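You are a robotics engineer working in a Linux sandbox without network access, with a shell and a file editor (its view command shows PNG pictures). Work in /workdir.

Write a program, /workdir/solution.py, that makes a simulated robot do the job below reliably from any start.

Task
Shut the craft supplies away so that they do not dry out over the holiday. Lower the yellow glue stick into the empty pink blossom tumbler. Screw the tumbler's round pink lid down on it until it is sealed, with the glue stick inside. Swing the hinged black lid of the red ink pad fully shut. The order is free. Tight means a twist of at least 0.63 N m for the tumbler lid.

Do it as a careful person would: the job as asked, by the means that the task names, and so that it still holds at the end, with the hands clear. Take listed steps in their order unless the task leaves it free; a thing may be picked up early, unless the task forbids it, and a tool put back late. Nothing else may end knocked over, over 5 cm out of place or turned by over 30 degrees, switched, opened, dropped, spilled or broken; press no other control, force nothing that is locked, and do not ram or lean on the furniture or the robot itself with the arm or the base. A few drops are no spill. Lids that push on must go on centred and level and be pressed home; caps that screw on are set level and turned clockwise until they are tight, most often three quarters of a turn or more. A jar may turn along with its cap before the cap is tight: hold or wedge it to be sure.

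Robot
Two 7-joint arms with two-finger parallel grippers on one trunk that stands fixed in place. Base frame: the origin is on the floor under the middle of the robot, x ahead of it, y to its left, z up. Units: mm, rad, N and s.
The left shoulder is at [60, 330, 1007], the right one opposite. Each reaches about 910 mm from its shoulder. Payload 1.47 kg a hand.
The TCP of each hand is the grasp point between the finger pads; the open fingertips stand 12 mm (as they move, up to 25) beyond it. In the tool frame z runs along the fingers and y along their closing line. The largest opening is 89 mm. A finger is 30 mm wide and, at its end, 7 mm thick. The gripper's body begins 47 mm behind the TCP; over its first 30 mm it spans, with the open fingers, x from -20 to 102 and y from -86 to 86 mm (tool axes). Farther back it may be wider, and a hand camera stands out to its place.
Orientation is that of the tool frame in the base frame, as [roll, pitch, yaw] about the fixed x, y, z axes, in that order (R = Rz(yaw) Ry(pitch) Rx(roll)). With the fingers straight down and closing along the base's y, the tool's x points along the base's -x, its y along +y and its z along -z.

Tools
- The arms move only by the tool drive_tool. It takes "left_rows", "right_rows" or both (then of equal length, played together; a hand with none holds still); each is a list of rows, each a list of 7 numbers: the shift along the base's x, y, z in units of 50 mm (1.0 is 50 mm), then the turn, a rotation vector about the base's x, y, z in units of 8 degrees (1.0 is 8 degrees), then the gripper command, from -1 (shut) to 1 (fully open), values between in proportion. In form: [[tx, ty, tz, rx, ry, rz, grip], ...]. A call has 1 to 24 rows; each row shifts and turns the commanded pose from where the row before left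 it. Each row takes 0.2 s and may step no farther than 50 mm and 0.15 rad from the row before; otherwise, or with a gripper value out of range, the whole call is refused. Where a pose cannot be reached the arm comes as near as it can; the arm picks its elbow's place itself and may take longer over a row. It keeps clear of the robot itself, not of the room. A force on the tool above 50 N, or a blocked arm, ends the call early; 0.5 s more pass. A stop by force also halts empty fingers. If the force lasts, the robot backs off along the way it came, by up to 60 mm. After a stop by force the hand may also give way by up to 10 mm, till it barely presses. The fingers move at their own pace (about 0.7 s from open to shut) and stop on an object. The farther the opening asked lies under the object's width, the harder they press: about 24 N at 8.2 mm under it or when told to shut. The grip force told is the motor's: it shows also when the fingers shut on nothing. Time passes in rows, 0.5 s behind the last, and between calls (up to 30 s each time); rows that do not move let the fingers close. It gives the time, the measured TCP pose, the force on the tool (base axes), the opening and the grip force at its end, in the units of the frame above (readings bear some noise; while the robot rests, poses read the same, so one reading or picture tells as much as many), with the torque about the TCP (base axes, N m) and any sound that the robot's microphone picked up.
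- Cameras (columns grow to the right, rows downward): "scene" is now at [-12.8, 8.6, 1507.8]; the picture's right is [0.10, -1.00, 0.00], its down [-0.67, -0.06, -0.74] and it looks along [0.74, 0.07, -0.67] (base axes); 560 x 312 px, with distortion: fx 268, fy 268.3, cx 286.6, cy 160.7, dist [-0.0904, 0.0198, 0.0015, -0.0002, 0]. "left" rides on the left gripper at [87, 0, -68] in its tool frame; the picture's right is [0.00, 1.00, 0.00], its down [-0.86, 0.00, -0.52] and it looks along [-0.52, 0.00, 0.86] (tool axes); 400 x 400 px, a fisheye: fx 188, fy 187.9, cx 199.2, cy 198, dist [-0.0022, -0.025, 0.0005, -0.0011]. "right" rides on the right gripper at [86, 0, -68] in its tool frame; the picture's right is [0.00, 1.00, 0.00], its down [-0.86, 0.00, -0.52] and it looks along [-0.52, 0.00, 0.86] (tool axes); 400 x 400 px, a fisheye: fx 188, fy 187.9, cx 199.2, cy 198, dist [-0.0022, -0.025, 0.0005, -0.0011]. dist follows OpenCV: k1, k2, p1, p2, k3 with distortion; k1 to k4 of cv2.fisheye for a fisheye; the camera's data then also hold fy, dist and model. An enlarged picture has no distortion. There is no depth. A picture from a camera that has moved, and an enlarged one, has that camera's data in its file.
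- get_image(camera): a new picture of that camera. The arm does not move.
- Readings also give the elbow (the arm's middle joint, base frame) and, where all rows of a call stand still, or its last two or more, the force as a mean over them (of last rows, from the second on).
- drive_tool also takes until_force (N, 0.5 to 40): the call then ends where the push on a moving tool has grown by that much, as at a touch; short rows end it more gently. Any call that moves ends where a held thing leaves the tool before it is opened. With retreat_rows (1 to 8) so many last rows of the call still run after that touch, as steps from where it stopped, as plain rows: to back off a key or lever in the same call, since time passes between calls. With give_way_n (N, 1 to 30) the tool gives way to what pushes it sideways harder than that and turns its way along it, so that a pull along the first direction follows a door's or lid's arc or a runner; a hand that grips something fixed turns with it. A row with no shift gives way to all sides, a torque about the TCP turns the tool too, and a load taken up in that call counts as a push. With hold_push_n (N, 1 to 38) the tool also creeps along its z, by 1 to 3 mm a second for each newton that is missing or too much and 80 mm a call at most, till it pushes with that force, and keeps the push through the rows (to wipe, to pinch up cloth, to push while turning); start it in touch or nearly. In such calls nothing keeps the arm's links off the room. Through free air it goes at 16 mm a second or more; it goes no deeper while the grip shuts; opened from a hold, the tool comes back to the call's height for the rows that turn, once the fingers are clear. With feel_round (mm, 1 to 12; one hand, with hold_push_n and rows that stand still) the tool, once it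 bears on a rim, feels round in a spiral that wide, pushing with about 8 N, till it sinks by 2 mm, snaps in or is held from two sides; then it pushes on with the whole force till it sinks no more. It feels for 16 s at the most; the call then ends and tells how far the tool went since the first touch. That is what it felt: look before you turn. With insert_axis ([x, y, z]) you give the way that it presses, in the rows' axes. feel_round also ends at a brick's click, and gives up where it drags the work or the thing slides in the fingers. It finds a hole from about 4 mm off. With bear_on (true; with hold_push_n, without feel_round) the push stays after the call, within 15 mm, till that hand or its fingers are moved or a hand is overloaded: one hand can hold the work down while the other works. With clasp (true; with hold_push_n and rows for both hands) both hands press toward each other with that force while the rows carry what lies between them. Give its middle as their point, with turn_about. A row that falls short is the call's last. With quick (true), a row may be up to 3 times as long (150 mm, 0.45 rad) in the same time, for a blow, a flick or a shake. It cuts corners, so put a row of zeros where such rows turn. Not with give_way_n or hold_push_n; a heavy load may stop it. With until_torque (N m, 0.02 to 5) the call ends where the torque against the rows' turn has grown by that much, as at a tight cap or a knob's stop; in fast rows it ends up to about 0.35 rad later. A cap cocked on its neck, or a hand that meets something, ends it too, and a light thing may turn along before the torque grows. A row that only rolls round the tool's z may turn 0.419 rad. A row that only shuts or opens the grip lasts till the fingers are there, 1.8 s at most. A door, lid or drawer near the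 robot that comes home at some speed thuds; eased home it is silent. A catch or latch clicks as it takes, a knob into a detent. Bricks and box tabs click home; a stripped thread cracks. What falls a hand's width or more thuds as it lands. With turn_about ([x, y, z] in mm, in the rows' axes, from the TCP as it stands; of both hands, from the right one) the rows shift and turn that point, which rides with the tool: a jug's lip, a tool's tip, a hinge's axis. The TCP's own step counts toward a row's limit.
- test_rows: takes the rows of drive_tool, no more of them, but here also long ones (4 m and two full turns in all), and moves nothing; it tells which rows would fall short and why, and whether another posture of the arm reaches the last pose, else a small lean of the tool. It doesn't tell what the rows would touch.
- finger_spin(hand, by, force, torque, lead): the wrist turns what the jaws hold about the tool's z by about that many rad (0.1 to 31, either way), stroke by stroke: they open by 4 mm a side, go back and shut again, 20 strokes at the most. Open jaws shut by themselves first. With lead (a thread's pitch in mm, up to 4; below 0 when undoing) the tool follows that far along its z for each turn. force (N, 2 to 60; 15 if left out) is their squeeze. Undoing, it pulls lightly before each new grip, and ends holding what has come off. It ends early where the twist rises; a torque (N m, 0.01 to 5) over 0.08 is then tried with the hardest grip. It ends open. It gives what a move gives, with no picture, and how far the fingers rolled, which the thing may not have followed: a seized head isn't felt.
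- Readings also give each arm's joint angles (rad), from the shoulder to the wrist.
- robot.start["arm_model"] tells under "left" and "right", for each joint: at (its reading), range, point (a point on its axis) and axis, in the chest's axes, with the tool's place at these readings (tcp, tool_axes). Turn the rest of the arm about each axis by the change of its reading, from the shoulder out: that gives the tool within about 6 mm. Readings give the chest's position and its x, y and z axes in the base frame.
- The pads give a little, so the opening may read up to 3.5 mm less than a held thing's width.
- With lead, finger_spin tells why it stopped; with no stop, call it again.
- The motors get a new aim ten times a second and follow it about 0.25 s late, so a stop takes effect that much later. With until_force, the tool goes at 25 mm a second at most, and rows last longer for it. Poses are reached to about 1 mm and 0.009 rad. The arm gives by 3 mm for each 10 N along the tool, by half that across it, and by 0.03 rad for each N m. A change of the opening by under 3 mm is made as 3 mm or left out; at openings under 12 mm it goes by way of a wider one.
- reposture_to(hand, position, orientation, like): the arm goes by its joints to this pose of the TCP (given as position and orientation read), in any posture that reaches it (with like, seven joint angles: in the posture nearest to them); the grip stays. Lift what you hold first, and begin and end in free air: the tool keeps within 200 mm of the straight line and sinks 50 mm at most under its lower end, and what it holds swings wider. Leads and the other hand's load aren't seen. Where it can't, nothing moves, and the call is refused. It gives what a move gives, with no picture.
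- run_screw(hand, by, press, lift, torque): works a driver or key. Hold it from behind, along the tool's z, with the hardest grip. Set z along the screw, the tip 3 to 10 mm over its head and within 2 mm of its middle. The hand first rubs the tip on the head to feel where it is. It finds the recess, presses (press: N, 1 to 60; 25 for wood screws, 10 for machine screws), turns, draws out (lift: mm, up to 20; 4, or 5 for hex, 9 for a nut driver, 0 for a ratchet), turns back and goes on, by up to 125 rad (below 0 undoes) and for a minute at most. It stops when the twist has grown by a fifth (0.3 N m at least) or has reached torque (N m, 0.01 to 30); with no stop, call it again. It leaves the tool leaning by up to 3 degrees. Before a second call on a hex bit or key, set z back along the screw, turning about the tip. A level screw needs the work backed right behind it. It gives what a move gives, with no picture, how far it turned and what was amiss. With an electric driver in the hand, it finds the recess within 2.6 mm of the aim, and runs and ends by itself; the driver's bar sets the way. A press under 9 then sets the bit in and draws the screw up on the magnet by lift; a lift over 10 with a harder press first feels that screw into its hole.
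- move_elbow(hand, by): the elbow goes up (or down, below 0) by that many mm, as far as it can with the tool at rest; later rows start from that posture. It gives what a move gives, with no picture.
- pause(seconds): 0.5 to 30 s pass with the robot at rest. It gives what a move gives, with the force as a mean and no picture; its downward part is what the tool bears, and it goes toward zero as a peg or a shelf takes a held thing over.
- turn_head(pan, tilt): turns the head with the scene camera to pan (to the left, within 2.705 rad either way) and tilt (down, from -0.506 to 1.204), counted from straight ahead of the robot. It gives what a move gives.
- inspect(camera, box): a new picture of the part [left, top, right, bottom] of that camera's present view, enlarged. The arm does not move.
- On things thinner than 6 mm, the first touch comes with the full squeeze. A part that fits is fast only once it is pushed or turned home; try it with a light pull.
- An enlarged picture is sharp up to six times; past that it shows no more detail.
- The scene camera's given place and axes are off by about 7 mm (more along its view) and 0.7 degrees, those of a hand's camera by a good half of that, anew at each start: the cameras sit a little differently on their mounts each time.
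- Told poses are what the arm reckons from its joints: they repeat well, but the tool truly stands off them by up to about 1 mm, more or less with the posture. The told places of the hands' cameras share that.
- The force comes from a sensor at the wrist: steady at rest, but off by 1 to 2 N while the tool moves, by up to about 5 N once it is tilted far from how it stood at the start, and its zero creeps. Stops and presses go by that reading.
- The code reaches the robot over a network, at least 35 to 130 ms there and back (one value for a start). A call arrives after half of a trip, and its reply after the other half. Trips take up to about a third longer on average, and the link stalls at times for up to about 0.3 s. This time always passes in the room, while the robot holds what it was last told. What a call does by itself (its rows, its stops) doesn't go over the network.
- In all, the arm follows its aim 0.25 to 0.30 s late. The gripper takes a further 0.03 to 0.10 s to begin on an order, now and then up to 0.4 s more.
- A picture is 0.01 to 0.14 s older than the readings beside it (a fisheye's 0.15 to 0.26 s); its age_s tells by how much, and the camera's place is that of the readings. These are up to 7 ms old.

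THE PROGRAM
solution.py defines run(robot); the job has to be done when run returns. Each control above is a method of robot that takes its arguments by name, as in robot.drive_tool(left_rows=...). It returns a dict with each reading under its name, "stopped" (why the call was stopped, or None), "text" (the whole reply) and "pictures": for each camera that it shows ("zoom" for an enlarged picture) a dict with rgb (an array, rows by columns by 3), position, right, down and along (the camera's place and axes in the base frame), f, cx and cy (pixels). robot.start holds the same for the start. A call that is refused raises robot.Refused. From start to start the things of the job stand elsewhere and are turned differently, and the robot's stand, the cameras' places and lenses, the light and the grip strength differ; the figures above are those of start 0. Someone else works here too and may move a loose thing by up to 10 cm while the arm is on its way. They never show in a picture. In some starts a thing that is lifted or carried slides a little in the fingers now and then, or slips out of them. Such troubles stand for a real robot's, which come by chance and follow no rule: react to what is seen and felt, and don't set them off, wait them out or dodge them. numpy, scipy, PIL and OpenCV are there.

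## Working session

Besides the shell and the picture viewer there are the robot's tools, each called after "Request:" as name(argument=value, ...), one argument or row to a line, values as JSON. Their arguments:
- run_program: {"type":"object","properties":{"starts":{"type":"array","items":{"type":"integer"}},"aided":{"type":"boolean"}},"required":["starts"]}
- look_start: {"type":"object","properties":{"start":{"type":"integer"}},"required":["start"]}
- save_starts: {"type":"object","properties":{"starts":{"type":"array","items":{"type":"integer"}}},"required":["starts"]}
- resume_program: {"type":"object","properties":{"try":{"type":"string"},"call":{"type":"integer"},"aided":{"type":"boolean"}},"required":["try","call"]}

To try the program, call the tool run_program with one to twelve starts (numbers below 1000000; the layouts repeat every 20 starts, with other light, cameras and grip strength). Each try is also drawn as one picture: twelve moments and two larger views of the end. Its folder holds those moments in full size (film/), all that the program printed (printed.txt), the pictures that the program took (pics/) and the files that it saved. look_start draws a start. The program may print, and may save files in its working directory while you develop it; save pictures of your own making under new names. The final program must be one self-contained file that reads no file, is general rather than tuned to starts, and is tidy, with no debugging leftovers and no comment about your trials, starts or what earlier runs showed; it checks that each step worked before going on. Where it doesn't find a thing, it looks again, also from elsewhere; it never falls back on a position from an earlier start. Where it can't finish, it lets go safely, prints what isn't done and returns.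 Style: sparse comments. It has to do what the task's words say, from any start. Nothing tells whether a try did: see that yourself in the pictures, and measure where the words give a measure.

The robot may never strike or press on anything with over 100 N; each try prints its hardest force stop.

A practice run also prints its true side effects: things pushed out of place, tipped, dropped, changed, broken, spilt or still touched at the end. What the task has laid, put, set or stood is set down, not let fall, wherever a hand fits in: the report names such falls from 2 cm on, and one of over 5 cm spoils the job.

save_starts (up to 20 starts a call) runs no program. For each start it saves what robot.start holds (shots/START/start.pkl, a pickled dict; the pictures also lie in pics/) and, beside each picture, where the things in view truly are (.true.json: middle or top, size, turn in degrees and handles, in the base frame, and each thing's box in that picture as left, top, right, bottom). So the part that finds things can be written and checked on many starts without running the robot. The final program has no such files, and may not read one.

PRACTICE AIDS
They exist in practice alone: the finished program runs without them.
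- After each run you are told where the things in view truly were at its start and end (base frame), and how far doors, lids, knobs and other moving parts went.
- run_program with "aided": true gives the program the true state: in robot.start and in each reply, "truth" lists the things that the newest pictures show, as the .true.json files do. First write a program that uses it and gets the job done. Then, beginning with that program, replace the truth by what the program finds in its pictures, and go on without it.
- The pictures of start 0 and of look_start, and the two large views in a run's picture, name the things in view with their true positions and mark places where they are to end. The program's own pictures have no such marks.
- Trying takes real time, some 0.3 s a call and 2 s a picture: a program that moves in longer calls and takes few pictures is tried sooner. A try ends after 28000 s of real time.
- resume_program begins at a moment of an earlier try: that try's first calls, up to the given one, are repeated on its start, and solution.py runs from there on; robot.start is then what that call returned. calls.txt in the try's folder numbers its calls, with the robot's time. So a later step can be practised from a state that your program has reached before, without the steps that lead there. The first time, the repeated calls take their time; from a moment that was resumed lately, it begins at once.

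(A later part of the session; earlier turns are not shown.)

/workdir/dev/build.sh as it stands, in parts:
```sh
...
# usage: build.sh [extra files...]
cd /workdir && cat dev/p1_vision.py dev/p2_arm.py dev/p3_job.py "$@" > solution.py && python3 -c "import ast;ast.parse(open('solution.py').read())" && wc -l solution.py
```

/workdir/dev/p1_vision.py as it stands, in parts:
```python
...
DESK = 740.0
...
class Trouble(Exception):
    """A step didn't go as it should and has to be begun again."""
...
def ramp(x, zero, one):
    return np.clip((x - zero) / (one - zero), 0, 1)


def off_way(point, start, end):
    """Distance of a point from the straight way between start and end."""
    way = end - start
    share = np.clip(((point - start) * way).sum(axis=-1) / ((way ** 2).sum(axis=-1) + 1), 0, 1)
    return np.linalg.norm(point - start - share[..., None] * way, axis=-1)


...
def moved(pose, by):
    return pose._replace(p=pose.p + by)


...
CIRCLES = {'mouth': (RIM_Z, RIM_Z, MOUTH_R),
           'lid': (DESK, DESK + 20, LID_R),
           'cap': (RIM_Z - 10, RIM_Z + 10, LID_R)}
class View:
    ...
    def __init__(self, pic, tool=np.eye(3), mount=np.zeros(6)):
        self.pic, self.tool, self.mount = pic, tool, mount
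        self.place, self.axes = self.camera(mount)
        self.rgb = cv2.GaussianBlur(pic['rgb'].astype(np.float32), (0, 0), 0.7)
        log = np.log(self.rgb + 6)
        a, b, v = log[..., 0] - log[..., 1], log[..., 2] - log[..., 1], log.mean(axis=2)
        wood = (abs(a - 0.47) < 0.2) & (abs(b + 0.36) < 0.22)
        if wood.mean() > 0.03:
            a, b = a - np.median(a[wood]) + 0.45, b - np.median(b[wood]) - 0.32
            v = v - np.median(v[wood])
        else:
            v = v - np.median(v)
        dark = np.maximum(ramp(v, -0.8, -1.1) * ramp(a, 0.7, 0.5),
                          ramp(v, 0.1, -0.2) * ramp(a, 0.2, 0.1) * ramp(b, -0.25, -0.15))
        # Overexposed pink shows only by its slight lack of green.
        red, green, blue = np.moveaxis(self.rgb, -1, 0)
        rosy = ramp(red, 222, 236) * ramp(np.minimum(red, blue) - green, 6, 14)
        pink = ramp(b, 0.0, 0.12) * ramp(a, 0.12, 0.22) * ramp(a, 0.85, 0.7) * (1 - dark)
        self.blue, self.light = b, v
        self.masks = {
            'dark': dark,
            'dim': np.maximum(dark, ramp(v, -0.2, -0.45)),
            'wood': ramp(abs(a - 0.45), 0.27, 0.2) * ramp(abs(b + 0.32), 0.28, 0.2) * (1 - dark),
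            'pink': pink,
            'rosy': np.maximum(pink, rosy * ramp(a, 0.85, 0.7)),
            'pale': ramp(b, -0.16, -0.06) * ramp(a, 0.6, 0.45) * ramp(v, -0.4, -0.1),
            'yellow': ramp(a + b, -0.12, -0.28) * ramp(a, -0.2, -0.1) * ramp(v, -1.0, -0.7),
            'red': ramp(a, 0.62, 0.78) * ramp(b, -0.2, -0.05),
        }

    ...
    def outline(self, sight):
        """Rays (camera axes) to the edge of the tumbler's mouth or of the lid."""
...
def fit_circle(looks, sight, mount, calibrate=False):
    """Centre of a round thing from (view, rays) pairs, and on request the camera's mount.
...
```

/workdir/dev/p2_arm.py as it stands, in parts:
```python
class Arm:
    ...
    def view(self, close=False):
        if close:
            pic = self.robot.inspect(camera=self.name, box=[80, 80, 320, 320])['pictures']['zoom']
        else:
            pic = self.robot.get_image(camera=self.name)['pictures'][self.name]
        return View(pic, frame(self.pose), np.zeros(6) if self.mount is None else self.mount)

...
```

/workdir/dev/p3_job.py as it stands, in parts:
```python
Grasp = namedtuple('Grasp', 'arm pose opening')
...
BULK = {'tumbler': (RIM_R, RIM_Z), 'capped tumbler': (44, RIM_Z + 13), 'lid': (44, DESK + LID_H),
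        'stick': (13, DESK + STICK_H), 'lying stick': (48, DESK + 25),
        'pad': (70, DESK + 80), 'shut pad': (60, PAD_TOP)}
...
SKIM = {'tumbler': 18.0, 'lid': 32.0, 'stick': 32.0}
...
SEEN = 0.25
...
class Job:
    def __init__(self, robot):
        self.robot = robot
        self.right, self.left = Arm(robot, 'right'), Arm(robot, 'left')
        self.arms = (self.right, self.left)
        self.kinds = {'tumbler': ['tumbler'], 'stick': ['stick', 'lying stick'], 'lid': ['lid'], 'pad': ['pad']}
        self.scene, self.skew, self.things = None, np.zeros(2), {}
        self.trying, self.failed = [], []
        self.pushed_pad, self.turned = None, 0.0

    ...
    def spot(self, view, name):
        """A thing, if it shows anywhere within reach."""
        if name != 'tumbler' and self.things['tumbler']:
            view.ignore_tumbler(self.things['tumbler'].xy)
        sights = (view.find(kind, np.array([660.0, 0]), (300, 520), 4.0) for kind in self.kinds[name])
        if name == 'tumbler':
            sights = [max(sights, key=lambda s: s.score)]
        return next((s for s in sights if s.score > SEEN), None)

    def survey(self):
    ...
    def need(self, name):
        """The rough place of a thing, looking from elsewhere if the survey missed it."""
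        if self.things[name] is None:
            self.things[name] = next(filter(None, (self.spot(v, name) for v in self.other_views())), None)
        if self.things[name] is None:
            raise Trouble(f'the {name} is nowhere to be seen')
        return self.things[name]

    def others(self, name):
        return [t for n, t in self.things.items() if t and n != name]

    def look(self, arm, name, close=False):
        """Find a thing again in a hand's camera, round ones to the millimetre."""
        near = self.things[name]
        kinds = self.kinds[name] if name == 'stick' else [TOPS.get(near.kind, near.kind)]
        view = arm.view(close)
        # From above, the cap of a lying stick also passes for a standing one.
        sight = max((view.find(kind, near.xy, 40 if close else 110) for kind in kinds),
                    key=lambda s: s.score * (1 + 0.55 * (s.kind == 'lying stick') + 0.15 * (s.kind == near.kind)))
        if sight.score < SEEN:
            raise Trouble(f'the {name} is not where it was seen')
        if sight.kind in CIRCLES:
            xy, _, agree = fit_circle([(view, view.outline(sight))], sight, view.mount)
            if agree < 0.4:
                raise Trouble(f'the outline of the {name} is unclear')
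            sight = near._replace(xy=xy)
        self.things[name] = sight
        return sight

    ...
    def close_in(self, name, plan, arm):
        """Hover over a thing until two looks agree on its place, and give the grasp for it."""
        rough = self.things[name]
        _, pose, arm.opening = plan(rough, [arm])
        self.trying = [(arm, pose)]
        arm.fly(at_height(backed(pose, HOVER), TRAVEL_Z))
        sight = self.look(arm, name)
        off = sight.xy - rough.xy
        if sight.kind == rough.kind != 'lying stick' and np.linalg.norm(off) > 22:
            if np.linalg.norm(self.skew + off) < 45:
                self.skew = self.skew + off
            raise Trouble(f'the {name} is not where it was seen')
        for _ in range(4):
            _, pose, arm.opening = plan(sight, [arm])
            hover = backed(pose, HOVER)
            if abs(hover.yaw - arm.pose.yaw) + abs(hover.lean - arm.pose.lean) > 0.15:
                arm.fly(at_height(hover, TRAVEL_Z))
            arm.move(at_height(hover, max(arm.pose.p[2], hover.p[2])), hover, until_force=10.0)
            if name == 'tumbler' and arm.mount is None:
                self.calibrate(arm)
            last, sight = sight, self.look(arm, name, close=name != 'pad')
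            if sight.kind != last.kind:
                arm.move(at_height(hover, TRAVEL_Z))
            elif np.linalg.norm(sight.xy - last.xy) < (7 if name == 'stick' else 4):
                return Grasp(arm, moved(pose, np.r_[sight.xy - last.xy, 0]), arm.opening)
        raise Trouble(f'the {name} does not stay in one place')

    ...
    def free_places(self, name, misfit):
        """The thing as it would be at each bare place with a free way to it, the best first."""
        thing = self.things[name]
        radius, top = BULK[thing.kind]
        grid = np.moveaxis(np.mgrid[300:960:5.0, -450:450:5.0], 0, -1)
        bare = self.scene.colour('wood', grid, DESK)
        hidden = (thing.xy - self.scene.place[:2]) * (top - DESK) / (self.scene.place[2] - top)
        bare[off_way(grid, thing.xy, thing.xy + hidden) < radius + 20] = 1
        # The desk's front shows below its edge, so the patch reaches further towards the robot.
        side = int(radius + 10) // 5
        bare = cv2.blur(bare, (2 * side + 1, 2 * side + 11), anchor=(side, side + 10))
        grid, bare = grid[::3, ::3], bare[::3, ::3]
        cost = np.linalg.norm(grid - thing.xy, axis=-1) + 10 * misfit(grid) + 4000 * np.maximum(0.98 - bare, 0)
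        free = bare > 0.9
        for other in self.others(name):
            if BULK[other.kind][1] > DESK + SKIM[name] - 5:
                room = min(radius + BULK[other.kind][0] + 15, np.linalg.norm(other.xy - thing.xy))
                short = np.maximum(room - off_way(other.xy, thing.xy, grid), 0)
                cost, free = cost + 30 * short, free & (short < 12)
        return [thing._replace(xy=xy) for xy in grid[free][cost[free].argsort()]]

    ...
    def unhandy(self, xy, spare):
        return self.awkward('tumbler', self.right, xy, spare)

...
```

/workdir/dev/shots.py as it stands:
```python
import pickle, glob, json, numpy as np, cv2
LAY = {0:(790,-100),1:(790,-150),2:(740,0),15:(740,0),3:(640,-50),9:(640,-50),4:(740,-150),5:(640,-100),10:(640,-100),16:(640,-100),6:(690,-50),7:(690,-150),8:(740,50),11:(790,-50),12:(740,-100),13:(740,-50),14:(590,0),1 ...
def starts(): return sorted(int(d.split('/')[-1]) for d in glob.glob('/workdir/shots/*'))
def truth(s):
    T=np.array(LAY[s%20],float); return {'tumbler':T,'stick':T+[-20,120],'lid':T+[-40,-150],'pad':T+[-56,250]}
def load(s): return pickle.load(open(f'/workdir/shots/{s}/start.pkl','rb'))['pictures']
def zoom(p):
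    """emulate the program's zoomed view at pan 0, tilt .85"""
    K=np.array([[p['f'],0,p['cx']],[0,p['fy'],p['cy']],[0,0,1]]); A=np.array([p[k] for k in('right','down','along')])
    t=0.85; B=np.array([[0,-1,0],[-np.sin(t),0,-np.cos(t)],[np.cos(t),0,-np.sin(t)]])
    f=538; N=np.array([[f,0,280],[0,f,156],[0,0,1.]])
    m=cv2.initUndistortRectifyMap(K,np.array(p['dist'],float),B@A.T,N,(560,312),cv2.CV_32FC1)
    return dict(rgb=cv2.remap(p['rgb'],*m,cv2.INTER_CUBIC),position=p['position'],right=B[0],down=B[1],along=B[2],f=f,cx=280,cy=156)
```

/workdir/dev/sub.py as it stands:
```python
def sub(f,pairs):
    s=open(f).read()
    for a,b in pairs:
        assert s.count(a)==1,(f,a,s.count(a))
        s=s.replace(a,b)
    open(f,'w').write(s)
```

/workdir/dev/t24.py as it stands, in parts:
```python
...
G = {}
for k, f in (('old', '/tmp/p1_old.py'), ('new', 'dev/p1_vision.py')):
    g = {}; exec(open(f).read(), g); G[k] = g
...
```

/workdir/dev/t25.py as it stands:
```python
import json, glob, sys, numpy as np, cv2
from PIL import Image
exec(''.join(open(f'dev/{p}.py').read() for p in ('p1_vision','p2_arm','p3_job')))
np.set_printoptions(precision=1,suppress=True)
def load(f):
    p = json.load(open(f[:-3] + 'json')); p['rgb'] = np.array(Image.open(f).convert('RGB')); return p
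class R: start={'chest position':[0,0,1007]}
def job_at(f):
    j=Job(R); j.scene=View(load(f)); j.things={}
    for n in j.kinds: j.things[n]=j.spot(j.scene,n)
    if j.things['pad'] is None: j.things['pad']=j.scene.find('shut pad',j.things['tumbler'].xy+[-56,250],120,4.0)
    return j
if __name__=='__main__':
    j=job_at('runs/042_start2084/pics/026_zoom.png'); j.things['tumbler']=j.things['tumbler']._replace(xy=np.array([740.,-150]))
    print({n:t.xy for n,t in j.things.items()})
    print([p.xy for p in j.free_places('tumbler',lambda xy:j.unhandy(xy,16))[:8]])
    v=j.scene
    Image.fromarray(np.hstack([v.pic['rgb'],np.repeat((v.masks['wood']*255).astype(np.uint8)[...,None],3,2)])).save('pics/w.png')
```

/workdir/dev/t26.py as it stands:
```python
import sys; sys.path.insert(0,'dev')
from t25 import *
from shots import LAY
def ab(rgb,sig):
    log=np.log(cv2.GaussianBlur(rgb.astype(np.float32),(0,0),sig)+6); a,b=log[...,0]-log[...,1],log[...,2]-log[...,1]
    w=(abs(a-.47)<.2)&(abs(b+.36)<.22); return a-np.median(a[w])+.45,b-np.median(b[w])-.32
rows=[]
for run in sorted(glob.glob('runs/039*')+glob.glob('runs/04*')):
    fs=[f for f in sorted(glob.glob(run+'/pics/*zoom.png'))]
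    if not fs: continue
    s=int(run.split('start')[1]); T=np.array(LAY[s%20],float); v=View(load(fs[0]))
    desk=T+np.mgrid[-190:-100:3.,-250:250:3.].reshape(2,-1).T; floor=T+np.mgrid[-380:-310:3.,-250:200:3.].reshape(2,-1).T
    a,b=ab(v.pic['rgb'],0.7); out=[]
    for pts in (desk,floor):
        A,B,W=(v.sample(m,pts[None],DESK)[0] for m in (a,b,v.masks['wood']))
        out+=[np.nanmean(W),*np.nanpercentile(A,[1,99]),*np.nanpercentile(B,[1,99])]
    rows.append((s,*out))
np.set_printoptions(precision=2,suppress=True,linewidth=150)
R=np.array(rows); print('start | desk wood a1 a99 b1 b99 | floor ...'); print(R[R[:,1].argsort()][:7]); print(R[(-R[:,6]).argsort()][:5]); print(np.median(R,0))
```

```bash
cd /workdir; python3 - <<'E'
import sys; sys.path.insert(0,'dev')
from sub import sub
sub('dev/p1_vision.py', [
("""ramp(abs(a - 0.45), 0.27, 0.2) * ramp(abs(b + 0.32), 0.28, 0.2) * (1 - dark),""", """ramp(a, 0.2, 0.27) * ramp(b, -0.08, -0.16) * (1 - dark),""")])
sub('dev/p3_job.py', [
("""        self.scene, self.skew, self.things = None, np.zeros(2), {}
""", """        self.scene, self.skew, self.things = None, np.zeros(2), {}
        self.refuted = {name: [] for name in self.kinds}
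"""),
('''        """A thing, if it shows anywhere within reach."""
''', '''        """A thing, if it shows within reach and not where a closer look has already missed it."""
'''),
("""        return next((s for s in sights if s.score > SEEN), None)
""", """        for sight in sights:
            if sight.score > SEEN and all(np.linalg.norm(sight.xy - xy) > 25 for xy in self.refuted[name]):
                return sight
        return None
"""),
("""        if self.things[name] is None:
            raise Trouble(f'the {name} is nowhere to be seen')
""", """        if self.things[name] is None:
            self.refuted[name].clear()
            raise Trouble(f'the {name} is nowhere to be seen')
"""),
("""        if sight.score < SEEN:
            raise Trouble(f'the {name} is not where it was seen')
        if sight.kind in CIRCLES:
            xy, _, agree = fit_circle([(view, view.outline(sight))], sight, view.mount)
            if agree < 0.4:
                raise Trouble(f'the outline of the {name} is unclear')
            sight = near._replace(xy=xy)
        self.things[name] = sight
""", """        found = sight.score > SEEN
        if found and sight.kind in CIRCLES:
            xy, _, agree = fit_circle([(view, view.outline(sight))], sight, view.mount)
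            sight, found = near._replace(xy=xy), agree > 0.4
        if not found:
            self.refuted[name].append(near.xy)
            raise Trouble(f'the {name} is not where it was seen')
        self.things[name] = sight
"""),
("""                return Grasp(arm, moved(pose, np.r_[sight.xy - last.xy, 0]), arm.opening)
""", """                self.refuted[name].clear()
                return Grasp(arm, moved(pose, np.r_[sight.xy - last.xy, 0]), arm.opening)
"""),
('''        """The thing as it would be at each bare place with a free way to it, the best first."""
        thing = self.things[name]
''', '''        """The thing as it would be at each bare place with a free way to it, the best first."""
        def hidden(xy, by):
            \"\"\"By how many mm xy lies behind the thing, for the scene camera, if that stood at `by`.\"\"\"
            eye = self.scene.place
            return radius - off_way(xy, by, by + (by - eye[:2]) * (top - DESK) / (eye[2] - top))

        thing = self.things[name]
'''),
("""        hidden = (thing.xy - self.scene.place[:2]) * (top - DESK) / (self.scene.place[2] - top)
        bare[off_way(grid, thing.xy, thing.xy + hidden) < radius + 20] = 1
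""", """        bare[hidden(grid, thing.xy) > -20] = 1
"""),
("""        for other in self.others(name):
            if BULK[other.kind][1] > DESK + SKIM[name] - 5:
""", """        for other in self.others(name):
            cost = cost + 3 * np.maximum(hidden(other.xy, grid) + BULK[other.kind][0], 0)
            if BULK[other.kind][1] > DESK + SKIM[name] - 5:
"""),
])
E
python3 dev/t25.py; python3 dev/t26.py 2>&1 | grep "^.\[\|^\[" | cut -c1-80; cat > /tmp/pl.py <<'E'
import sys; sys.path.insert(0,'/workdir/dev')
from t25 import *
from shots import LAY
for run in sorted(glob.glob('runs/039*')+glob.glob('runs/04*')):
    fs=[f for f in sorted(glob.glob(run+'/pics/*zoom.png')) if load(f)['position'][2]>1300]
    if not fs: continue
    s=int(run.split('start')[1]); T=np.array(LAY[s%20],float)
    j=job_at(fs[1])
    if np.linalg.norm(j.things['tumbler'].xy-T)>40: j=job_at(fs[2])
    if j.unhandy(T,0)>0: print(s,T,j.free_places('tumbler',lambda xy:j.unhandy(xy,16))[0].xy, end=' | ')
E
python3 /tmp/pl.py; echo; timeout 500 python3 dev/cover.py 150 2>&1 | tail -5
```

```text
{'tumbler': array([ 740., -150.]), 'stick': array([736., -44.]), 'lid': array([ 708., -312.]), 'pad': array([696.,  86.])}
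[array([ 690., -150.]), array([ 690., -165.]), array([ 675., -150.]), array([ 675., -165.]), array([ 675., -135.]), array([ 675., -180.]), array([ 690., -135.]), array([ 705., -165.])]
[[   8.      0.98    0.37    0.56   -0.5     0.19    0.11    0.07    0.33   -0.1
 [ 306.      0.99    0.31    0.64   -0.65    0.03    0.03    0.09    0.28   -0.1
 [2168.      0.99    0.27    0.57   -0.56   -0.24    0.22    0.1     0.47   -0.3
 [ 307.      0.99    0.37    0.58   -0.48   -0.21    0.08    0.11    0.27   -0.1
 [1035.      0.99    0.36    0.55   -0.49   -0.21    0.04    0.05    0.3    -0.1
 [1014.      1.      0.37    0.58   -0.48   -0.22     nan     nan     nan     na
 [ 317.      1.      0.31    0.54   -0.47   -0.19    0.04    0.09    0.4    -0.2
[[2042.      1.      0.34    0.54   -0.48   -0.24    0.27    0.09    0.37   -0.2
 [2168.      0.99    0.27    0.57   -0.56   -0.24    0.22    0.1     0.47   -0.3
 [1057.      1.      0.31    0.58   -0.52   -0.29    0.21    0.14    0.37   -0.1
 [ 313.      1.      0.35    0.56   -0.48   -0.24    0.2     0.08    0.34   -0.1
 [2126.      1.      0.39    0.6    -0.52   -0.26    0.16    0.1     0.34   -0.1
[664.5    1.     0.37   0.6   -0.5   -0.25    nan    nan    nan    nan    nan]
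1 [ 790. -150.] [ 690. -150.] | 8 [740.  50.] [600.  45.] | 300 [ 790. -100.] [ 690. -135.] | 302 [740.   0.] [630.   0.] | 304 [ 740. -150.] [ 690. -150.] | 306 [690. -50.] [660. -60.] | 311 [790. -50.] [660. -60.] | 312 [ 740. -100.] [ 675. -105.] | 313 [740. -50.] [660. -60.] | 317 [690.   0.] [630.   0.] | 1011 [790. -50.] [675. -75.] | 1035 [740.   0.] [630.   0.] | 1057 [690.   0.] [645. -30.] | 1121 [ 790. -150.] [ 690. -150.] | 311 [790. -50.] [660. -60.] | 2000 [ 790. -100.] [ 675. -105.] | 2021 [ 790. -150.] [ 690. -135.] | 2042 [740.   0.] [645. -30.] | 2084 [ 740. -150.] [ 690. -165.] | 2126 [690. -50.] [660. -60.] | 2168 [740.  50.] [615.  30.] | 
[('ok s', 70), ('ok ', 64), ('ok t', 12), ('ok ts', 3), ('no hand can ge ', 1)]
no hand can ge  106 [918. 100.] T [661. -60.] end [918. 100.] rel [228. 150.] -130
```

```bash
cd /workdir && ls dev && cat dev/build.sh && cat dev/trace.py && wc -l dev/p*.py
```

```text
a.py
base.py
build.sh
c1.py
c2.py
c3.py
collect.py
cover.py
cover_dbg.py
data.py
k.py
lg.sh
ls.sh
m1.py
m2.py
m3.py
m4.py
m5.py
mont.py
p1_vision.py
p2_arm.py
p3_job.py
shots.py
sub.py
sum.sh
t1.py
t10.py
t11.py
t12.py
t13.py
t14.py
t15.py
t16.py
t17.py
t18.py
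t19.py
t2.py
t20.py
t21.py
t22.py
t23.py
t24.py
t25.py
t26.py
t3.py
t4.py
t5.py
t6.py
t7.py
t8.py
t9.py
trace.py
#!/bin/bash
# usage: build.sh [extra files...]
cd /workdir && cat dev/p1_vision.py dev/p2_arm.py dev/p3_job.py "$@" > solution.py && python3 -c "import ast;ast.parse(open('solution.py').read())" && wc -l solution.py


_run = run
def run(robot):
    import builtins, traceback, time
    np.set_printoptions(precision=1, suppress=True, linewidth=200)
    out = open('log.txt', 'w'); known = {}; clock = [0.0]
    def log(*a): builtins.print(f'{clock[0]:6.1f}', *a, file=out, flush=True)
    globals()['LOG'] = log; globals()['KNOWN'] = known
    def pr(*a): log('PRINT', *a); builtins.print(*a)
    globals()['print'] = pr
    def note(r):
        for t in r.get('truth', []): known[t['name']] = t
        if 'time' in r: clock[0] = r['time']
    class Tap:
        Refused = robot.Refused; start = robot.start; n = 0
        def __getattr__(s, name):
            def call(**k):
                r = getattr(robot, name)(**k); note(r); Tap.n += 1
                if name in ('drive_tool', 'reposture_to'):
                    h = k.get('hand') or ('left' if 'left_rows' in k else 'right')
                    opts = {a: b for a, b in k.items() if a in ('until_force', 'until_torque', 'hold_push_n')}
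                    heard = [l for l in r['text'].split('\n') if 'heard' in l]
                    log(f'  #{Tap.n} {h[0]}', name[:4], len(k.get(h + '_rows', [])), opts or '', r[h + '_position'], np.round(r[h + '_orientation'], 2).tolist(), 'F', r[h + '_force'], 'Tz', r[h + '_ft_torque'][2], 'w', r[h + '_width'], r[h + '_grip_force'], 'q', np.array(r[h + '_joint angles']), *heard, (r['stopped'] or '')[:400 if 'asked' not in (r['stopped'] or '') else 18])
                return r
            return call
    TN = {'tumbler': 'blossom tumbler', 'capped tumbler': 'blossom tumbler', 'lid': 'tumbler lid', 'stick': 'glue stick', 'lying stick': 'glue stick', 'pad': 'ink pad', 'shut pad': 'ink pad'}
    def fmt(s):
        if s is None: return 'None'
        t = known.get(TN.get(s.kind))
        return f'{s.kind} {s.xy} s={s.score:.2f}' + (f' yaw={np.degrees(s.yaw):.0f}' if s.kind in TURNED else '') + (f' err={s.xy - t["centre"][:2]}' if t else '')
    def wrapm(cls, name, after):
        f = getattr(cls, name)
        def g(self, *a, **k):
            r = f(self, *a, **k); after(self, r, *a, **k); return r
        g.__name__ = name
        setattr(cls, name, g)
    wrapm(Job, 'look', lambda j, r, arm, name, close=False: log('look', arm.name, 'close' if close else 'high', fmt(r)))
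    wrapm(Job, 'survey', lambda j, r: log('survey', ' | '.join(fmt(t) for t in j.things.values()), 'skew', j.skew, 'padlid', known.get('ink pad lid', {}).get('now'), 'truelid', [known.get('tumbler lid', {}).get(k) for k in ('centre', 'tilt')], 'truestick', [known.get('glue stick', {}).get(k) for k in ('centre', 'tilt')]))
    wrapm(Job, 'calibrate', lambda j, r, arm: log('mount', arm.name, arm.mount * [1, 1, 1, 57, 57, 57]))
    wrapm(Job, 'set_down', lambda j, r, arm, pose: log('place', arm.name, pose.p))
    wrapm(Job, 'close_in', lambda j, r, name, plan, arm: log('grasp', name, r.arm.name, r.pose.p, f'yaw {r.pose.yaw:.2f} lean {r.pose.lean:.2f} open {r.opening:.0f}'))
    wrapm(Job, 'tighten_lid', lambda j, r, idle: log('tight', r, 'idle', idle, 'turned', np.degrees(j.turned)))
    fc = fit_circle
    def fit(looks, sight, mount, calibrate=False):
        r = fc(looks, sight, mount, calibrate); log('   fit', sight.kind, f'score {sight.score:.2f} agree {r[2]:.2f}', r[0]); return r
    globals()['fit_circle'] = fit
    note(robot.start); tap = Tap()
    try:
        if 'PRELUDE' in globals(): PRELUDE(tap)
        globals().get('MAIN', _run)(tap)
    except Exception:
        log(traceback.format_exc()); raise
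    log('END', 'cpu', round(time.process_time(), 1))
  290 dev/p1_vision.py
  168 dev/p2_arm.py
  618 dev/p3_job.py
 1076 total
```

```bash
cd /workdir && cat dev/p1_vision.py
```

```text
"""Stow the glue stick in the tumbler, screw the lid tight and shut the ink pad."""
from collections import namedtuple
from contextlib import suppress
from itertools import islice, product

import cv2
import numpy as np
from scipy.optimize import least_squares
from scipy.spatial.transform import Rotation

DESK = 740.0
RIM_Z, RIM_R, MOUTH_R = DESK + 142, 39.0, 36.0
LID_H, LID_R = 23.0, 42.8
STICK_H, STICK_R = 97.0, 12.5
PAD_HINGE, PAD_SIDE, PAD_TOP = 37.0, 57.0, DESK + 18.5
TIGHT = 0.63
WIDE = 88.8
TRAVEL_Z = 950.0
UP = np.array([0.0, 0.0, 1.0])

Sight = namedtuple('Sight', 'kind xy yaw score')
# yaw: where the hand camera points; lean: fingertips tipped that way; roll: about the fingers.
Pose = namedtuple('Pose', 'p yaw lean roll', defaults=(0.0,))


class Trouble(Exception):
    """A step didn't go as it should and has to be begun again."""


class OutOfReach(Trouble):
    """No pose of a hand suits the thing where it is."""


def heading(angle):
    return np.array([np.cos(angle), np.sin(angle)])


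def axes_at(angle):
    return np.array([heading(angle), heading(angle + np.pi / 2)])


def angle_of(v):
    return float(np.arctan2(v[1], v[0]))


def wrap(angle):
    return (angle + np.pi) % (2 * np.pi) - np.pi


def ramp(x, zero, one):
    return np.clip((x - zero) / (one - zero), 0, 1)


def off_way(point, start, end):
    """Distance of a point from the straight way between start and end."""
    way = end - start
    share = np.clip(((point - start) * way).sum(axis=-1) / ((way ** 2).sum(axis=-1) + 1), 0, 1)
    return np.linalg.norm(point - start - share[..., None] * way, axis=-1)


def frame(pose):
    return Rotation.from_euler('ZYZ', [pose.yaw, -pose.lean, -pose.roll]).as_matrix() * [1, -1, -1]


def moved(pose, by):
    return pose._replace(p=pose.p + by)


def backed(pose, by):
    return moved(pose, -by * frame(pose)[:, 2])


def at_height(pose, z):
    return pose._replace(p=np.r_[pose.p[:2], z])


def between(start, end, steps):
    a, b = (np.r_[pose.p, pose[1:]] for pose in (start, end))
    return [Pose(v[:3], *v[3:]) for v in np.linspace(a, b, steps + 1)]


def ring(r0, r1):
    p = np.mgrid[-r1:r1 + 0.1, -r1:r1 + 0.1].reshape(2, -1).T
    r = np.hypot(*p.T)
    return p[(r >= r0) & (r <= r1)]


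def patch(x0, x1, y0, y1):
    """Points of a rectangle and of its mirror image across the x axis."""
    p = np.mgrid[x0:x1 + 0.1, y0:y1 + 0.1].reshape(2, -1).T
    return np.vstack([p, p * [1, -1]])


# A level slice of a shape: its colours ('-' for none of them), its height over the desk,
# its points, the share of them that makes a full match, and what no match at all counts.
Slice = namedtuple('Slice', 'colours height points share floor', defaults=(1.0, 0.05))


def lid_shape(height, top='rosy'):
    return [Slice(top, height, ring(0, 26)), Slice(top, height, ring(26, 39)),
            Slice('pink', height - 8, ring(30, 42), 0.3, 0.35), Slice('-rosy', height, ring(50, 58))]


BLOSSOMS = [Slice('pale pink', 4, ring(0, 32)), Slice('pale pink', 90, ring(0, 36)),
            Slice('rosy', 50, ring(0, 30), 0.15), Slice('-pale pink', 0, ring(36, 46), 0.65)]
SHAPES = {
    'tumbler': BLOSSOMS + [Slice('dim', 142, ring(0, 35), 0.4, 0.3)],
    'capped tumbler': BLOSSOMS + lid_shape(146, 'pale pink'),
    'cap': lid_shape(146),
    'lid': lid_shape(14),
    'stick': [Slice('yellow', 92, ring(0, 10)), Slice('yellow', 58, ring(0, 10)),
              Slice('pale yellow', 30, ring(0, 8), 0.85), Slice('pale yellow', 6, ring(0, 8)),
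              Slice('-yellow', 76, ring(30, 36))],
    'lying stick': [Slice('yellow', 17, patch(12, 48, 0, 10)),
                    Slice('pale', 17, patch(-46, 8, 0, 9), 0.8),
                    Slice('yellow', 20, patch(-38, -22, 0, 8), 0.1, 0.85),
                    Slice('-yellow', 17, np.vstack([patch(6, 56, 15, 20), patch(52, 58, 0, 15)])),
                    Slice('-pale', 13, patch(-44, 0, 17, 22), 1.0, 0.7)],
    'pad': [Slice('red', 14, patch(-31, 5, 0, 49)), Slice('-red', 14, patch(-40, -33, 0, 50)),
            Slice('-red', 14, patch(-31, 20, 52, 59)), Slice('dark', 45, patch(42, 45, 0, 52)),
            Slice('dark', 72, patch(47, 50, 0, 52))],
    'shut pad': [Slice('dark', 15, patch(-34, 34, 0, 53)), Slice('-dark', 10, patch(-34, 34, 60, 68)),
                 Slice('-dark red', 10, np.vstack([patch(-58, -46, 0, 53), patch(46, 58, 0, 53)]))],
}
TURNED = ('lying stick', 'pad', 'shut pad')
TOPS = {'tumbler': 'mouth', 'capped tumbler': 'cap'}

AROUND = heading(np.radians(np.arange(0, 360, 4))).T
# Lowest level, highest level and radius of the cylinder that makes each round outline.
CIRCLES = {'mouth': (RIM_Z, RIM_Z, MOUTH_R),
           'lid': (DESK, DESK + 20, LID_R),
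           'cap': (RIM_Z - 10, RIM_Z + 10, LID_R)}


class View:
    """One picture with its camera and soft colour masks."""

    def __init__(self, pic, tool=np.eye(3), mount=np.zeros(6)):
        self.pic, self.tool, self.mount = pic, tool, mount
        self.place, self.axes = self.camera(mount)
        self.rgb = cv2.GaussianBlur(pic['rgb'].astype(np.float32), (0, 0), 0.7)
        log = np.log(self.rgb + 6)
        a, b, v = log[..., 0] - log[..., 1], log[..., 2] - log[..., 1], log.mean(axis=2)
        wood = (abs(a - 0.47) < 0.2) & (abs(b + 0.36) < 0.22)
        if wood.mean() > 0.03:
            a, b = a - np.median(a[wood]) + 0.45, b - np.median(b[wood]) - 0.32
            v = v - np.median(v[wood])
        else:
            v = v - np.median(v)
        dark = np.maximum(ramp(v, -0.8, -1.1) * ramp(a, 0.7, 0.5),
                          ramp(v, 0.1, -0.2) * ramp(a, 0.2, 0.1) * ramp(b, -0.25, -0.15))
        # Overexposed pink shows only by its slight lack of green.
        red, green, blue = np.moveaxis(self.rgb, -1, 0)
        rosy = ramp(red, 222, 236) * ramp(np.minimum(red, blue) - green, 6, 14)
        pink = ramp(b, 0.0, 0.12) * ramp(a, 0.12, 0.22) * ramp(a, 0.85, 0.7) * (1 - dark)
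        self.blue, self.light = b, v
        self.masks = {
            'dark': dark,
            'dim': np.maximum(dark, ramp(v, -0.2, -0.45)),
            'wood': ramp(a, 0.2, 0.27) * ramp(b, -0.08, -0.16) * (1 - dark),
            'pink': pink,
            'rosy': np.maximum(pink, rosy * ramp(a, 0.85, 0.7)),
            'pale': ramp(b, -0.16, -0.06) * ramp(a, 0.6, 0.45) * ramp(v, -0.4, -0.1),
            'yellow': ramp(a + b, -0.12, -0.28) * ramp(a, -0.2, -0.1) * ramp(v, -1.0, -0.7),
            'red': ramp(a, 0.62, 0.78) * ramp(b, -0.2, -0.05),
        }

    def camera(self, mount):
        """Place and axes of the camera, corrected by its error on the tool."""
        axes = np.array([self.pic[k] for k in ('right', 'down', 'along')], float)
        turn = Rotation.from_rotvec(self.tool @ mount[3:]).as_matrix()
        return np.array(self.pic['position']) + self.tool @ mount[:3], axes @ turn.T

    def pixels(self, xy, z):
        """Where points of a level plane show in the picture; -9 where they can't."""
        pic = self.pic
        p = np.concatenate([xy, np.full(xy.shape[:-1] + (1,), z)], axis=-1)
        x, y, depth = np.moveaxis((p - self.place) @ self.axes.T, -1, 0)
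        off = np.hypot(x, y) + 1e-9
        if pic.get('model') == 'fisheye':
            t = np.arctan2(off, depth)
            gain = t * np.polyval([*pic['dist'][::-1], 1], t * t) / off
            gain[t > 1.03] = np.nan
        else:
            gain = 1 / np.where(depth > 1, depth, np.nan)
        uv = np.stack([pic['f'] * x * gain + pic['cx'], pic.get('fy', pic['f']) * y * gain + pic['cy']], axis=-1)
        return np.nan_to_num(uv, nan=-9).astype(np.float32)

    def sample(self, image, xy, z):
        """The image's values at points of a level plane; NaN outside the picture."""
        return cv2.remap(image, self.pixels(xy, z), None, cv2.INTER_LINEAR, borderValue=(np.nan,) * 3)

    def ignore_tumbler(self, xy):
        """Drop the tumbler's own pink, and the yellow that its steel lining mirrors."""
        rim = self.pixels(xy + (RIM_R + 6) * AROUND, RIM_Z).astype(np.int32)
        body = np.vstack([rim, self.pixels(xy + RIM_R * AROUND, DESK + 30).astype(np.int32)])
        if (body != -9).all():
            cv2.fillConvexPoly(self.masks['yellow'], rim, 0)
            cv2.fillConvexPoly(self.masks['rosy'], cv2.convexHull(body), 0)

    def colour(self, names, xy, z):
        mask = np.minimum(sum(self.masks[n] for n in names.lstrip('-').split()), 1)
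        seen = self.sample(mask, xy, z)
        return np.nan_to_num(1 - seen if names[0] == '-' else seen)

    def find(self, kind, centre, half, cell=2.0, yaws=None):
        """The best match of a shape within `half` of `centre`."""
        if kind == 'mouth':
            return self.find_mouth(centre, half)
        rim = int(84 / cell)
        span = [np.arange(-(n := int(h / cell) + rim), n + 1) * cell for h in np.broadcast_to(half, 2)]
        grid = np.stack(np.meshgrid(*span, indexing='ij'), axis=-1) + centre
        planes = [self.colour(s.colours, grid, DESK + s.height) for s in SHAPES[kind]]
        coarse = yaws is None and kind in TURNED
        if yaws is None:
            yaws = np.radians(np.arange(-180, 180, 12)) if coarse else [0.0]
        best = None
        for yaw in yaws:
            score = 1.0
            for plane, part in zip(planes, SHAPES[kind]):
                cells = np.round(part.points @ axes_at(yaw) / cell).astype(int)
                n = abs(cells).max()
                kernel = np.zeros((2 * n + 1, 2 * n + 1), np.float32)
                np.add.at(kernel, tuple((cells + n).T), 1 / len(cells))
                score = score * np.clip(cv2.filter2D(plane, -1, kernel) / part.share, part.floor, 1)
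            score = cv2.GaussianBlur(score, (0, 0), 2 / cell)[rim:-rim, rim:-rim]
            i, j = np.unravel_index(score.argmax(), score.shape)
            if best is None or score[i, j] > best.score:
                best = Sight(kind, grid[i + rim, j + rim], float(yaw), float(score[i, j]))
        if coarse:
            return self.find(kind, best.xy, 10, 2.0, best.yaw + np.radians(np.arange(-10, 11, 2)))
        return best

    def find_mouth(self, centre, half):
        """The place where most of a circle is brighter on the steel rim than just inside it."""
        places = centre + np.mgrid[-half:half + 1:2.0, -half:half + 1:2.0].reshape(2, -1).T
        light = np.array([self.sample(self.light, places[:, None] + r * AROUND[::2], RIM_Z)
                          for r in MOUTH_R + np.linspace(-5.25, 3.75, 5)])
        score = np.nan_to_num(ramp(light[2:] - light[:-2], 0.15, 0.5)).mean(axis=2).max(axis=0)
        return Sight('mouth', places[score.argmax()], 0.0, float(score.max()) ** 2)

    def outline(self, sight):
        """Rays (camera axes) to the edge of the tumbler's mouth or of the lid."""
        low, high, radius = CIRCLES[sight.kind]
        foot = (self.place[:2] - sight.xy) * (high - low) / (self.place[2] - low)
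        expected = radius + np.maximum(AROUND @ foot, 0)
        steps = np.arange(-9, 9.01, 0.25)
        xy = sight.xy + AROUND[:, None] * (expected[:, None] + steps)[..., None]
        change = np.nan_to_num(self.sample(self.rgb, xy, high))
        change = np.linalg.norm(change[:, 4:] - change[:, :-4], axis=2)
        if sight.kind == 'mouth':
            profile, least = np.exp(self.sample(self.light, xy, high)), 0.15
        else:
            profile, least = -self.sample(self.masks['rosy'], xy, high), 0.25
        rise = np.nan_to_num(profile[:, 4:] - profile[:, :-4])
        near = abs(np.arange(rise.shape[1]) - rise.argmax(axis=1)[:, None]) <= 6
        weight = np.maximum(change * near - 0.6 * (change * near).max(axis=1)[:, None], 0) + 1e-9
        edge = sight.xy + AROUND * (expected + weight @ steps[2:-2] / weight.sum(axis=1))[:, None]
        rays = np.c_[edge, np.full(len(edge), high)] - self.place
        return rays[rise.max(axis=1) > least] @ self.axes.T


def fit_circle(looks, sight, mount, calibrate=False):
    """Centre of a round thing from (view, rays) pairs, and on request the camera's mount.

    Also returns the smallest share of outline that agrees in any of the views."""
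    low, high, radius = CIRCLES[sight.kind]

    def misses(x):
        found = []
        for view, rays in looks:
            place, axes = view.camera(x[2:] if calibrate else mount)
            d = rays @ axes
            slope = d[:, :2] / d[:, 2:]
            off = place[:2] - slope * place[2] - x[:2]
            z = np.clip(-(off * slope).sum(axis=1) / ((slope ** 2).sum(axis=1) + 1e-9), low, high)
            found.append(np.linalg.norm(off + slope * z[:, None], axis=1) - radius)
        return found

    def residuals(x):
        if calibrate:
            return np.concatenate(misses(x) + [x[2:] / [4, 4, 4, 0.007, 0.007, 0.007]])
        return np.concatenate([m - x[2] for m in misses(x)] + [0.1 * x[2:]])

    x = np.r_[sight.xy, mount if calibrate else 0.0]
    for scale in (3.0, 0.6):
        x = least_squares(residuals, x, loss='cauchy', f_scale=scale, x_scale='jac').x
    slack = 0.0 if calibrate else x[2]
    agree = min((abs(m - slack) < 1.0).sum() / len(AROUND) for m in misses(x))
    return x[:2], (x[2:] if calibrate else mount), agree
```

```bash
cd /workdir && cat dev/p2_arm.py
```

```text
class Arm:
    """One arm: its commanded pose, its checked moves and its camera."""

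    def __init__(self, robot, name):
        self.robot, self.name, self.reply = robot, name, robot.start
        self.side = 1 if name == 'left' else -1
        self.shoulder = np.array(robot.start['chest position']) + [60, 330 * self.side, 0]
        self.ready = Pose(np.array([620.0, 400 * self.side, 1080]), 0.0, 0.0)
        self.pose, self.opening = None, WIDE
        self.reach = 714.0
        self.mount = None
        self.load = None
        self.clicks = 0

    def read(self, key):
        return np.array(self.reply[f'{self.name}_{key}'], float)

    def axes(self):
        return Rotation.from_euler('xyz', self.read('orientation')).as_matrix()

    def bearing(self, p):
        return angle_of(p[:2] - self.shoulder[:2])

    def distance(self, xy):
        return np.linalg.norm(xy - self.shoulder[:2], axis=-1)

    def reaches(self, *poses):
        wrists = (pose.p - frame(pose)[:, 2] * [215, 215, 273] for pose in poses)
        return all(330 < np.linalg.norm(w - self.shoulder) < self.reach for w in wrists)

    def view(self, close=False):
        if close:
            pic = self.robot.inspect(camera=self.name, box=[80, 80, 320, 320])['pictures']['zoom']
        else:
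            pic = self.robot.get_image(camera=self.name)['pictures'][self.name]
        return View(pic, frame(self.pose), np.zeros(6) if self.mount is None else self.mount)

    def row(self, shift=np.zeros(3), turn=np.zeros(3)):
        grip = min(1.0, 2 * self.opening / WIDE - 1)
        return [float(v) for v in (*shift / 50, *turn / np.radians(8), grip)]

    def rows(self, start, end, step):
        length, turns = np.linalg.norm(end.p - start.p), abs(np.subtract(end[1:], start[1:]))
        only_roll = length + turns[:2].sum() < 1e-6
        poses = between(start, end, int(max(length / step, turns.sum() / (0.4 if only_roll else 0.14))) + 1)
        return [self.row(q.p - p.p, Rotation.from_matrix(frame(q) @ frame(p).T).as_rotvec())
                for p, q in zip(poses, poses[1:])]

    def play(self, rows, **options):
        """Run rows; tell why they were stopped, if they were."""
        for i in range(0, len(rows), 24):
            self.reply = self.robot.drive_tool(**{f'{self.name}_rows': rows[i:i + 24]}, **options)
            self.clicks += 'heard: click' in self.reply['text']
            if self.reply['stopped']:
                break
        return self.reply['stopped']

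    def resync(self):
        """Take the measured pose as the commanded one, keeping the present roll."""
        x, y, z = (self.axes() @ Rotation.from_rotvec(-self.pose.roll * UP).as_matrix()).T
        p = self.read('position')
        yaw = self.bearing(p) + wrap(angle_of(y) + np.pi / 2 - self.bearing(p))
        self.pose = Pose(p, yaw, float(np.arctan2(x[2], -z[2])), self.pose.roll)

    def drive(self, rows, **options):
        if stopped := self.play(rows, **options):
            self.resync()
            raise Trouble(stopped.split(';')[0])

    def move(self, *poses, step=48.0, **options):
        """Go through poses in free air, and make sure of arriving."""
        rows = []
        for start, end in zip((self.pose,) + poses, poses):
            rows += self.rows(start, end, step) + [self.row()]
        self.drive(rows, **options)
        self.pose = poses[-1]
        shift = self.pose.p - self.read('position')
        turn = Rotation.from_matrix(frame(self.pose) @ self.axes().T).as_rotvec()
        if 1 < max(np.linalg.norm(shift), 80 * np.linalg.norm(turn)) < 10:
            self.drive([self.row(shift, turn)])
        if np.linalg.norm(self.pose.p - self.read('position')) > 4:
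            self.reach -= 6
            self.resync()
            raise Trouble(f'the {self.name} hand fell short')

    def fly(self, pose):
        """Rise above all things, then go to a pose up there."""
        self.move(at_height(self.pose, max(self.pose.p[2], TRAVEL_Z)), pose)

    def touch(self, pose, force):
        """Go straight to a pose, slowly at the end, until something is felt; tell the way that was left."""
        length = np.linalg.norm(pose.p - self.pose.p)
        way = (pose.p - self.pose.p) / length
        slow = moved(pose, -min(length, 30) * way)
        stopped = self.play(self.rows(self.pose, slow, 25.0) + self.rows(slow, pose, 2.2), until_force=force)
        if not stopped:
            self.pose = pose
            return 0.0
        if 'as much as was asked' not in stopped:
            self.resync()
            raise Trouble(stopped.split(';')[0])
        left = max(float((pose.p - self.read('position')) @ way), 0.01)
        self.pose = moved(pose, -left * way)
        return left

    def ease_in(self, pose, slack, tries):
        """Go straight to a pose, stepping towards any edge that is in the way; tell if it got there."""
        way = (pose.p - self.pose.p) / np.linalg.norm(pose.p - self.pose.p)
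        for _ in range(tries):
            free = self.rest()
            left = self.touch(pose, 5.0)
            if left < slack:
                return True
            self.play([self.row(2 * way)])
            force, torque = self.rest() - free
            edge = np.cross(force, torque) * [1, 1, 0]
            pose = moved(pose, 1.3 * edge / (np.linalg.norm(edge) + 1e-9))
            clear = moved(self.pose, -4 * way)
            self.pose = moved(self.pose, 2 * way)
            self.move(clear, moved(pose, -(left + 4) * way))
        return False

    def twist(self, angle, **options):
        turned = self.pose._replace(yaw=self.pose.yaw + angle)
        self.drive(self.rows(self.pose, turned, 1.0) + [self.row()] * 3, **options)
        self.pose = turned

    def fingers(self, opening):
        self.opening = opening
        self.play([self.row()])
        return float(self.read('width'))

    def rest(self):
        """Stand still for a steady reading of force and torque."""
        self.play([self.row()] * 2)
        return np.array([self.read('force'), self.read('ft_torque')])

    def reposture(self, pose, like):
        self.reply = self.robot.reposture_to(
            hand=self.name, position=[float(v) for v in pose.p],
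            orientation=[np.pi, -float(pose.lean), float(pose.yaw)], like=like)
        self.pose = pose
        if self.reply['stopped']:
            self.resync()
            raise Trouble(self.reply['stopped'].split(';')[0])

    def park(self):
        """Draw the empty hand out, lift it and take it to its place at the side."""
        if self.pose is self.ready:
            return
        if self.pose is not None:
            level = self.pose.lean > 1.3
            top = 1050 if level else TRAVEL_Z
            out = backed(self.pose, 110 if level else 65)
            for _ in range(3):
                if self.pose.p[2] < top - 10:
                    self.play(self.rows(self.pose, out, 25.0) + self.rows(out, at_height(out, top), 48.0))
                    self.resync()
            if not level:
                self.opening = WIDE
                self.play(self.rows(self.pose, self.ready, 48.0))
        posture = [-0.1, 0.32, -0.03, 1.31, 0.0, 1.52, -0.13]
        astray = np.linalg.norm(self.read('position') - self.ready.p) > 5
        if astray or abs(self.read('joint angles') - posture).max() > 0.6:
            self.reposture(self.ready, posture)
        self.pose = self.ready
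```

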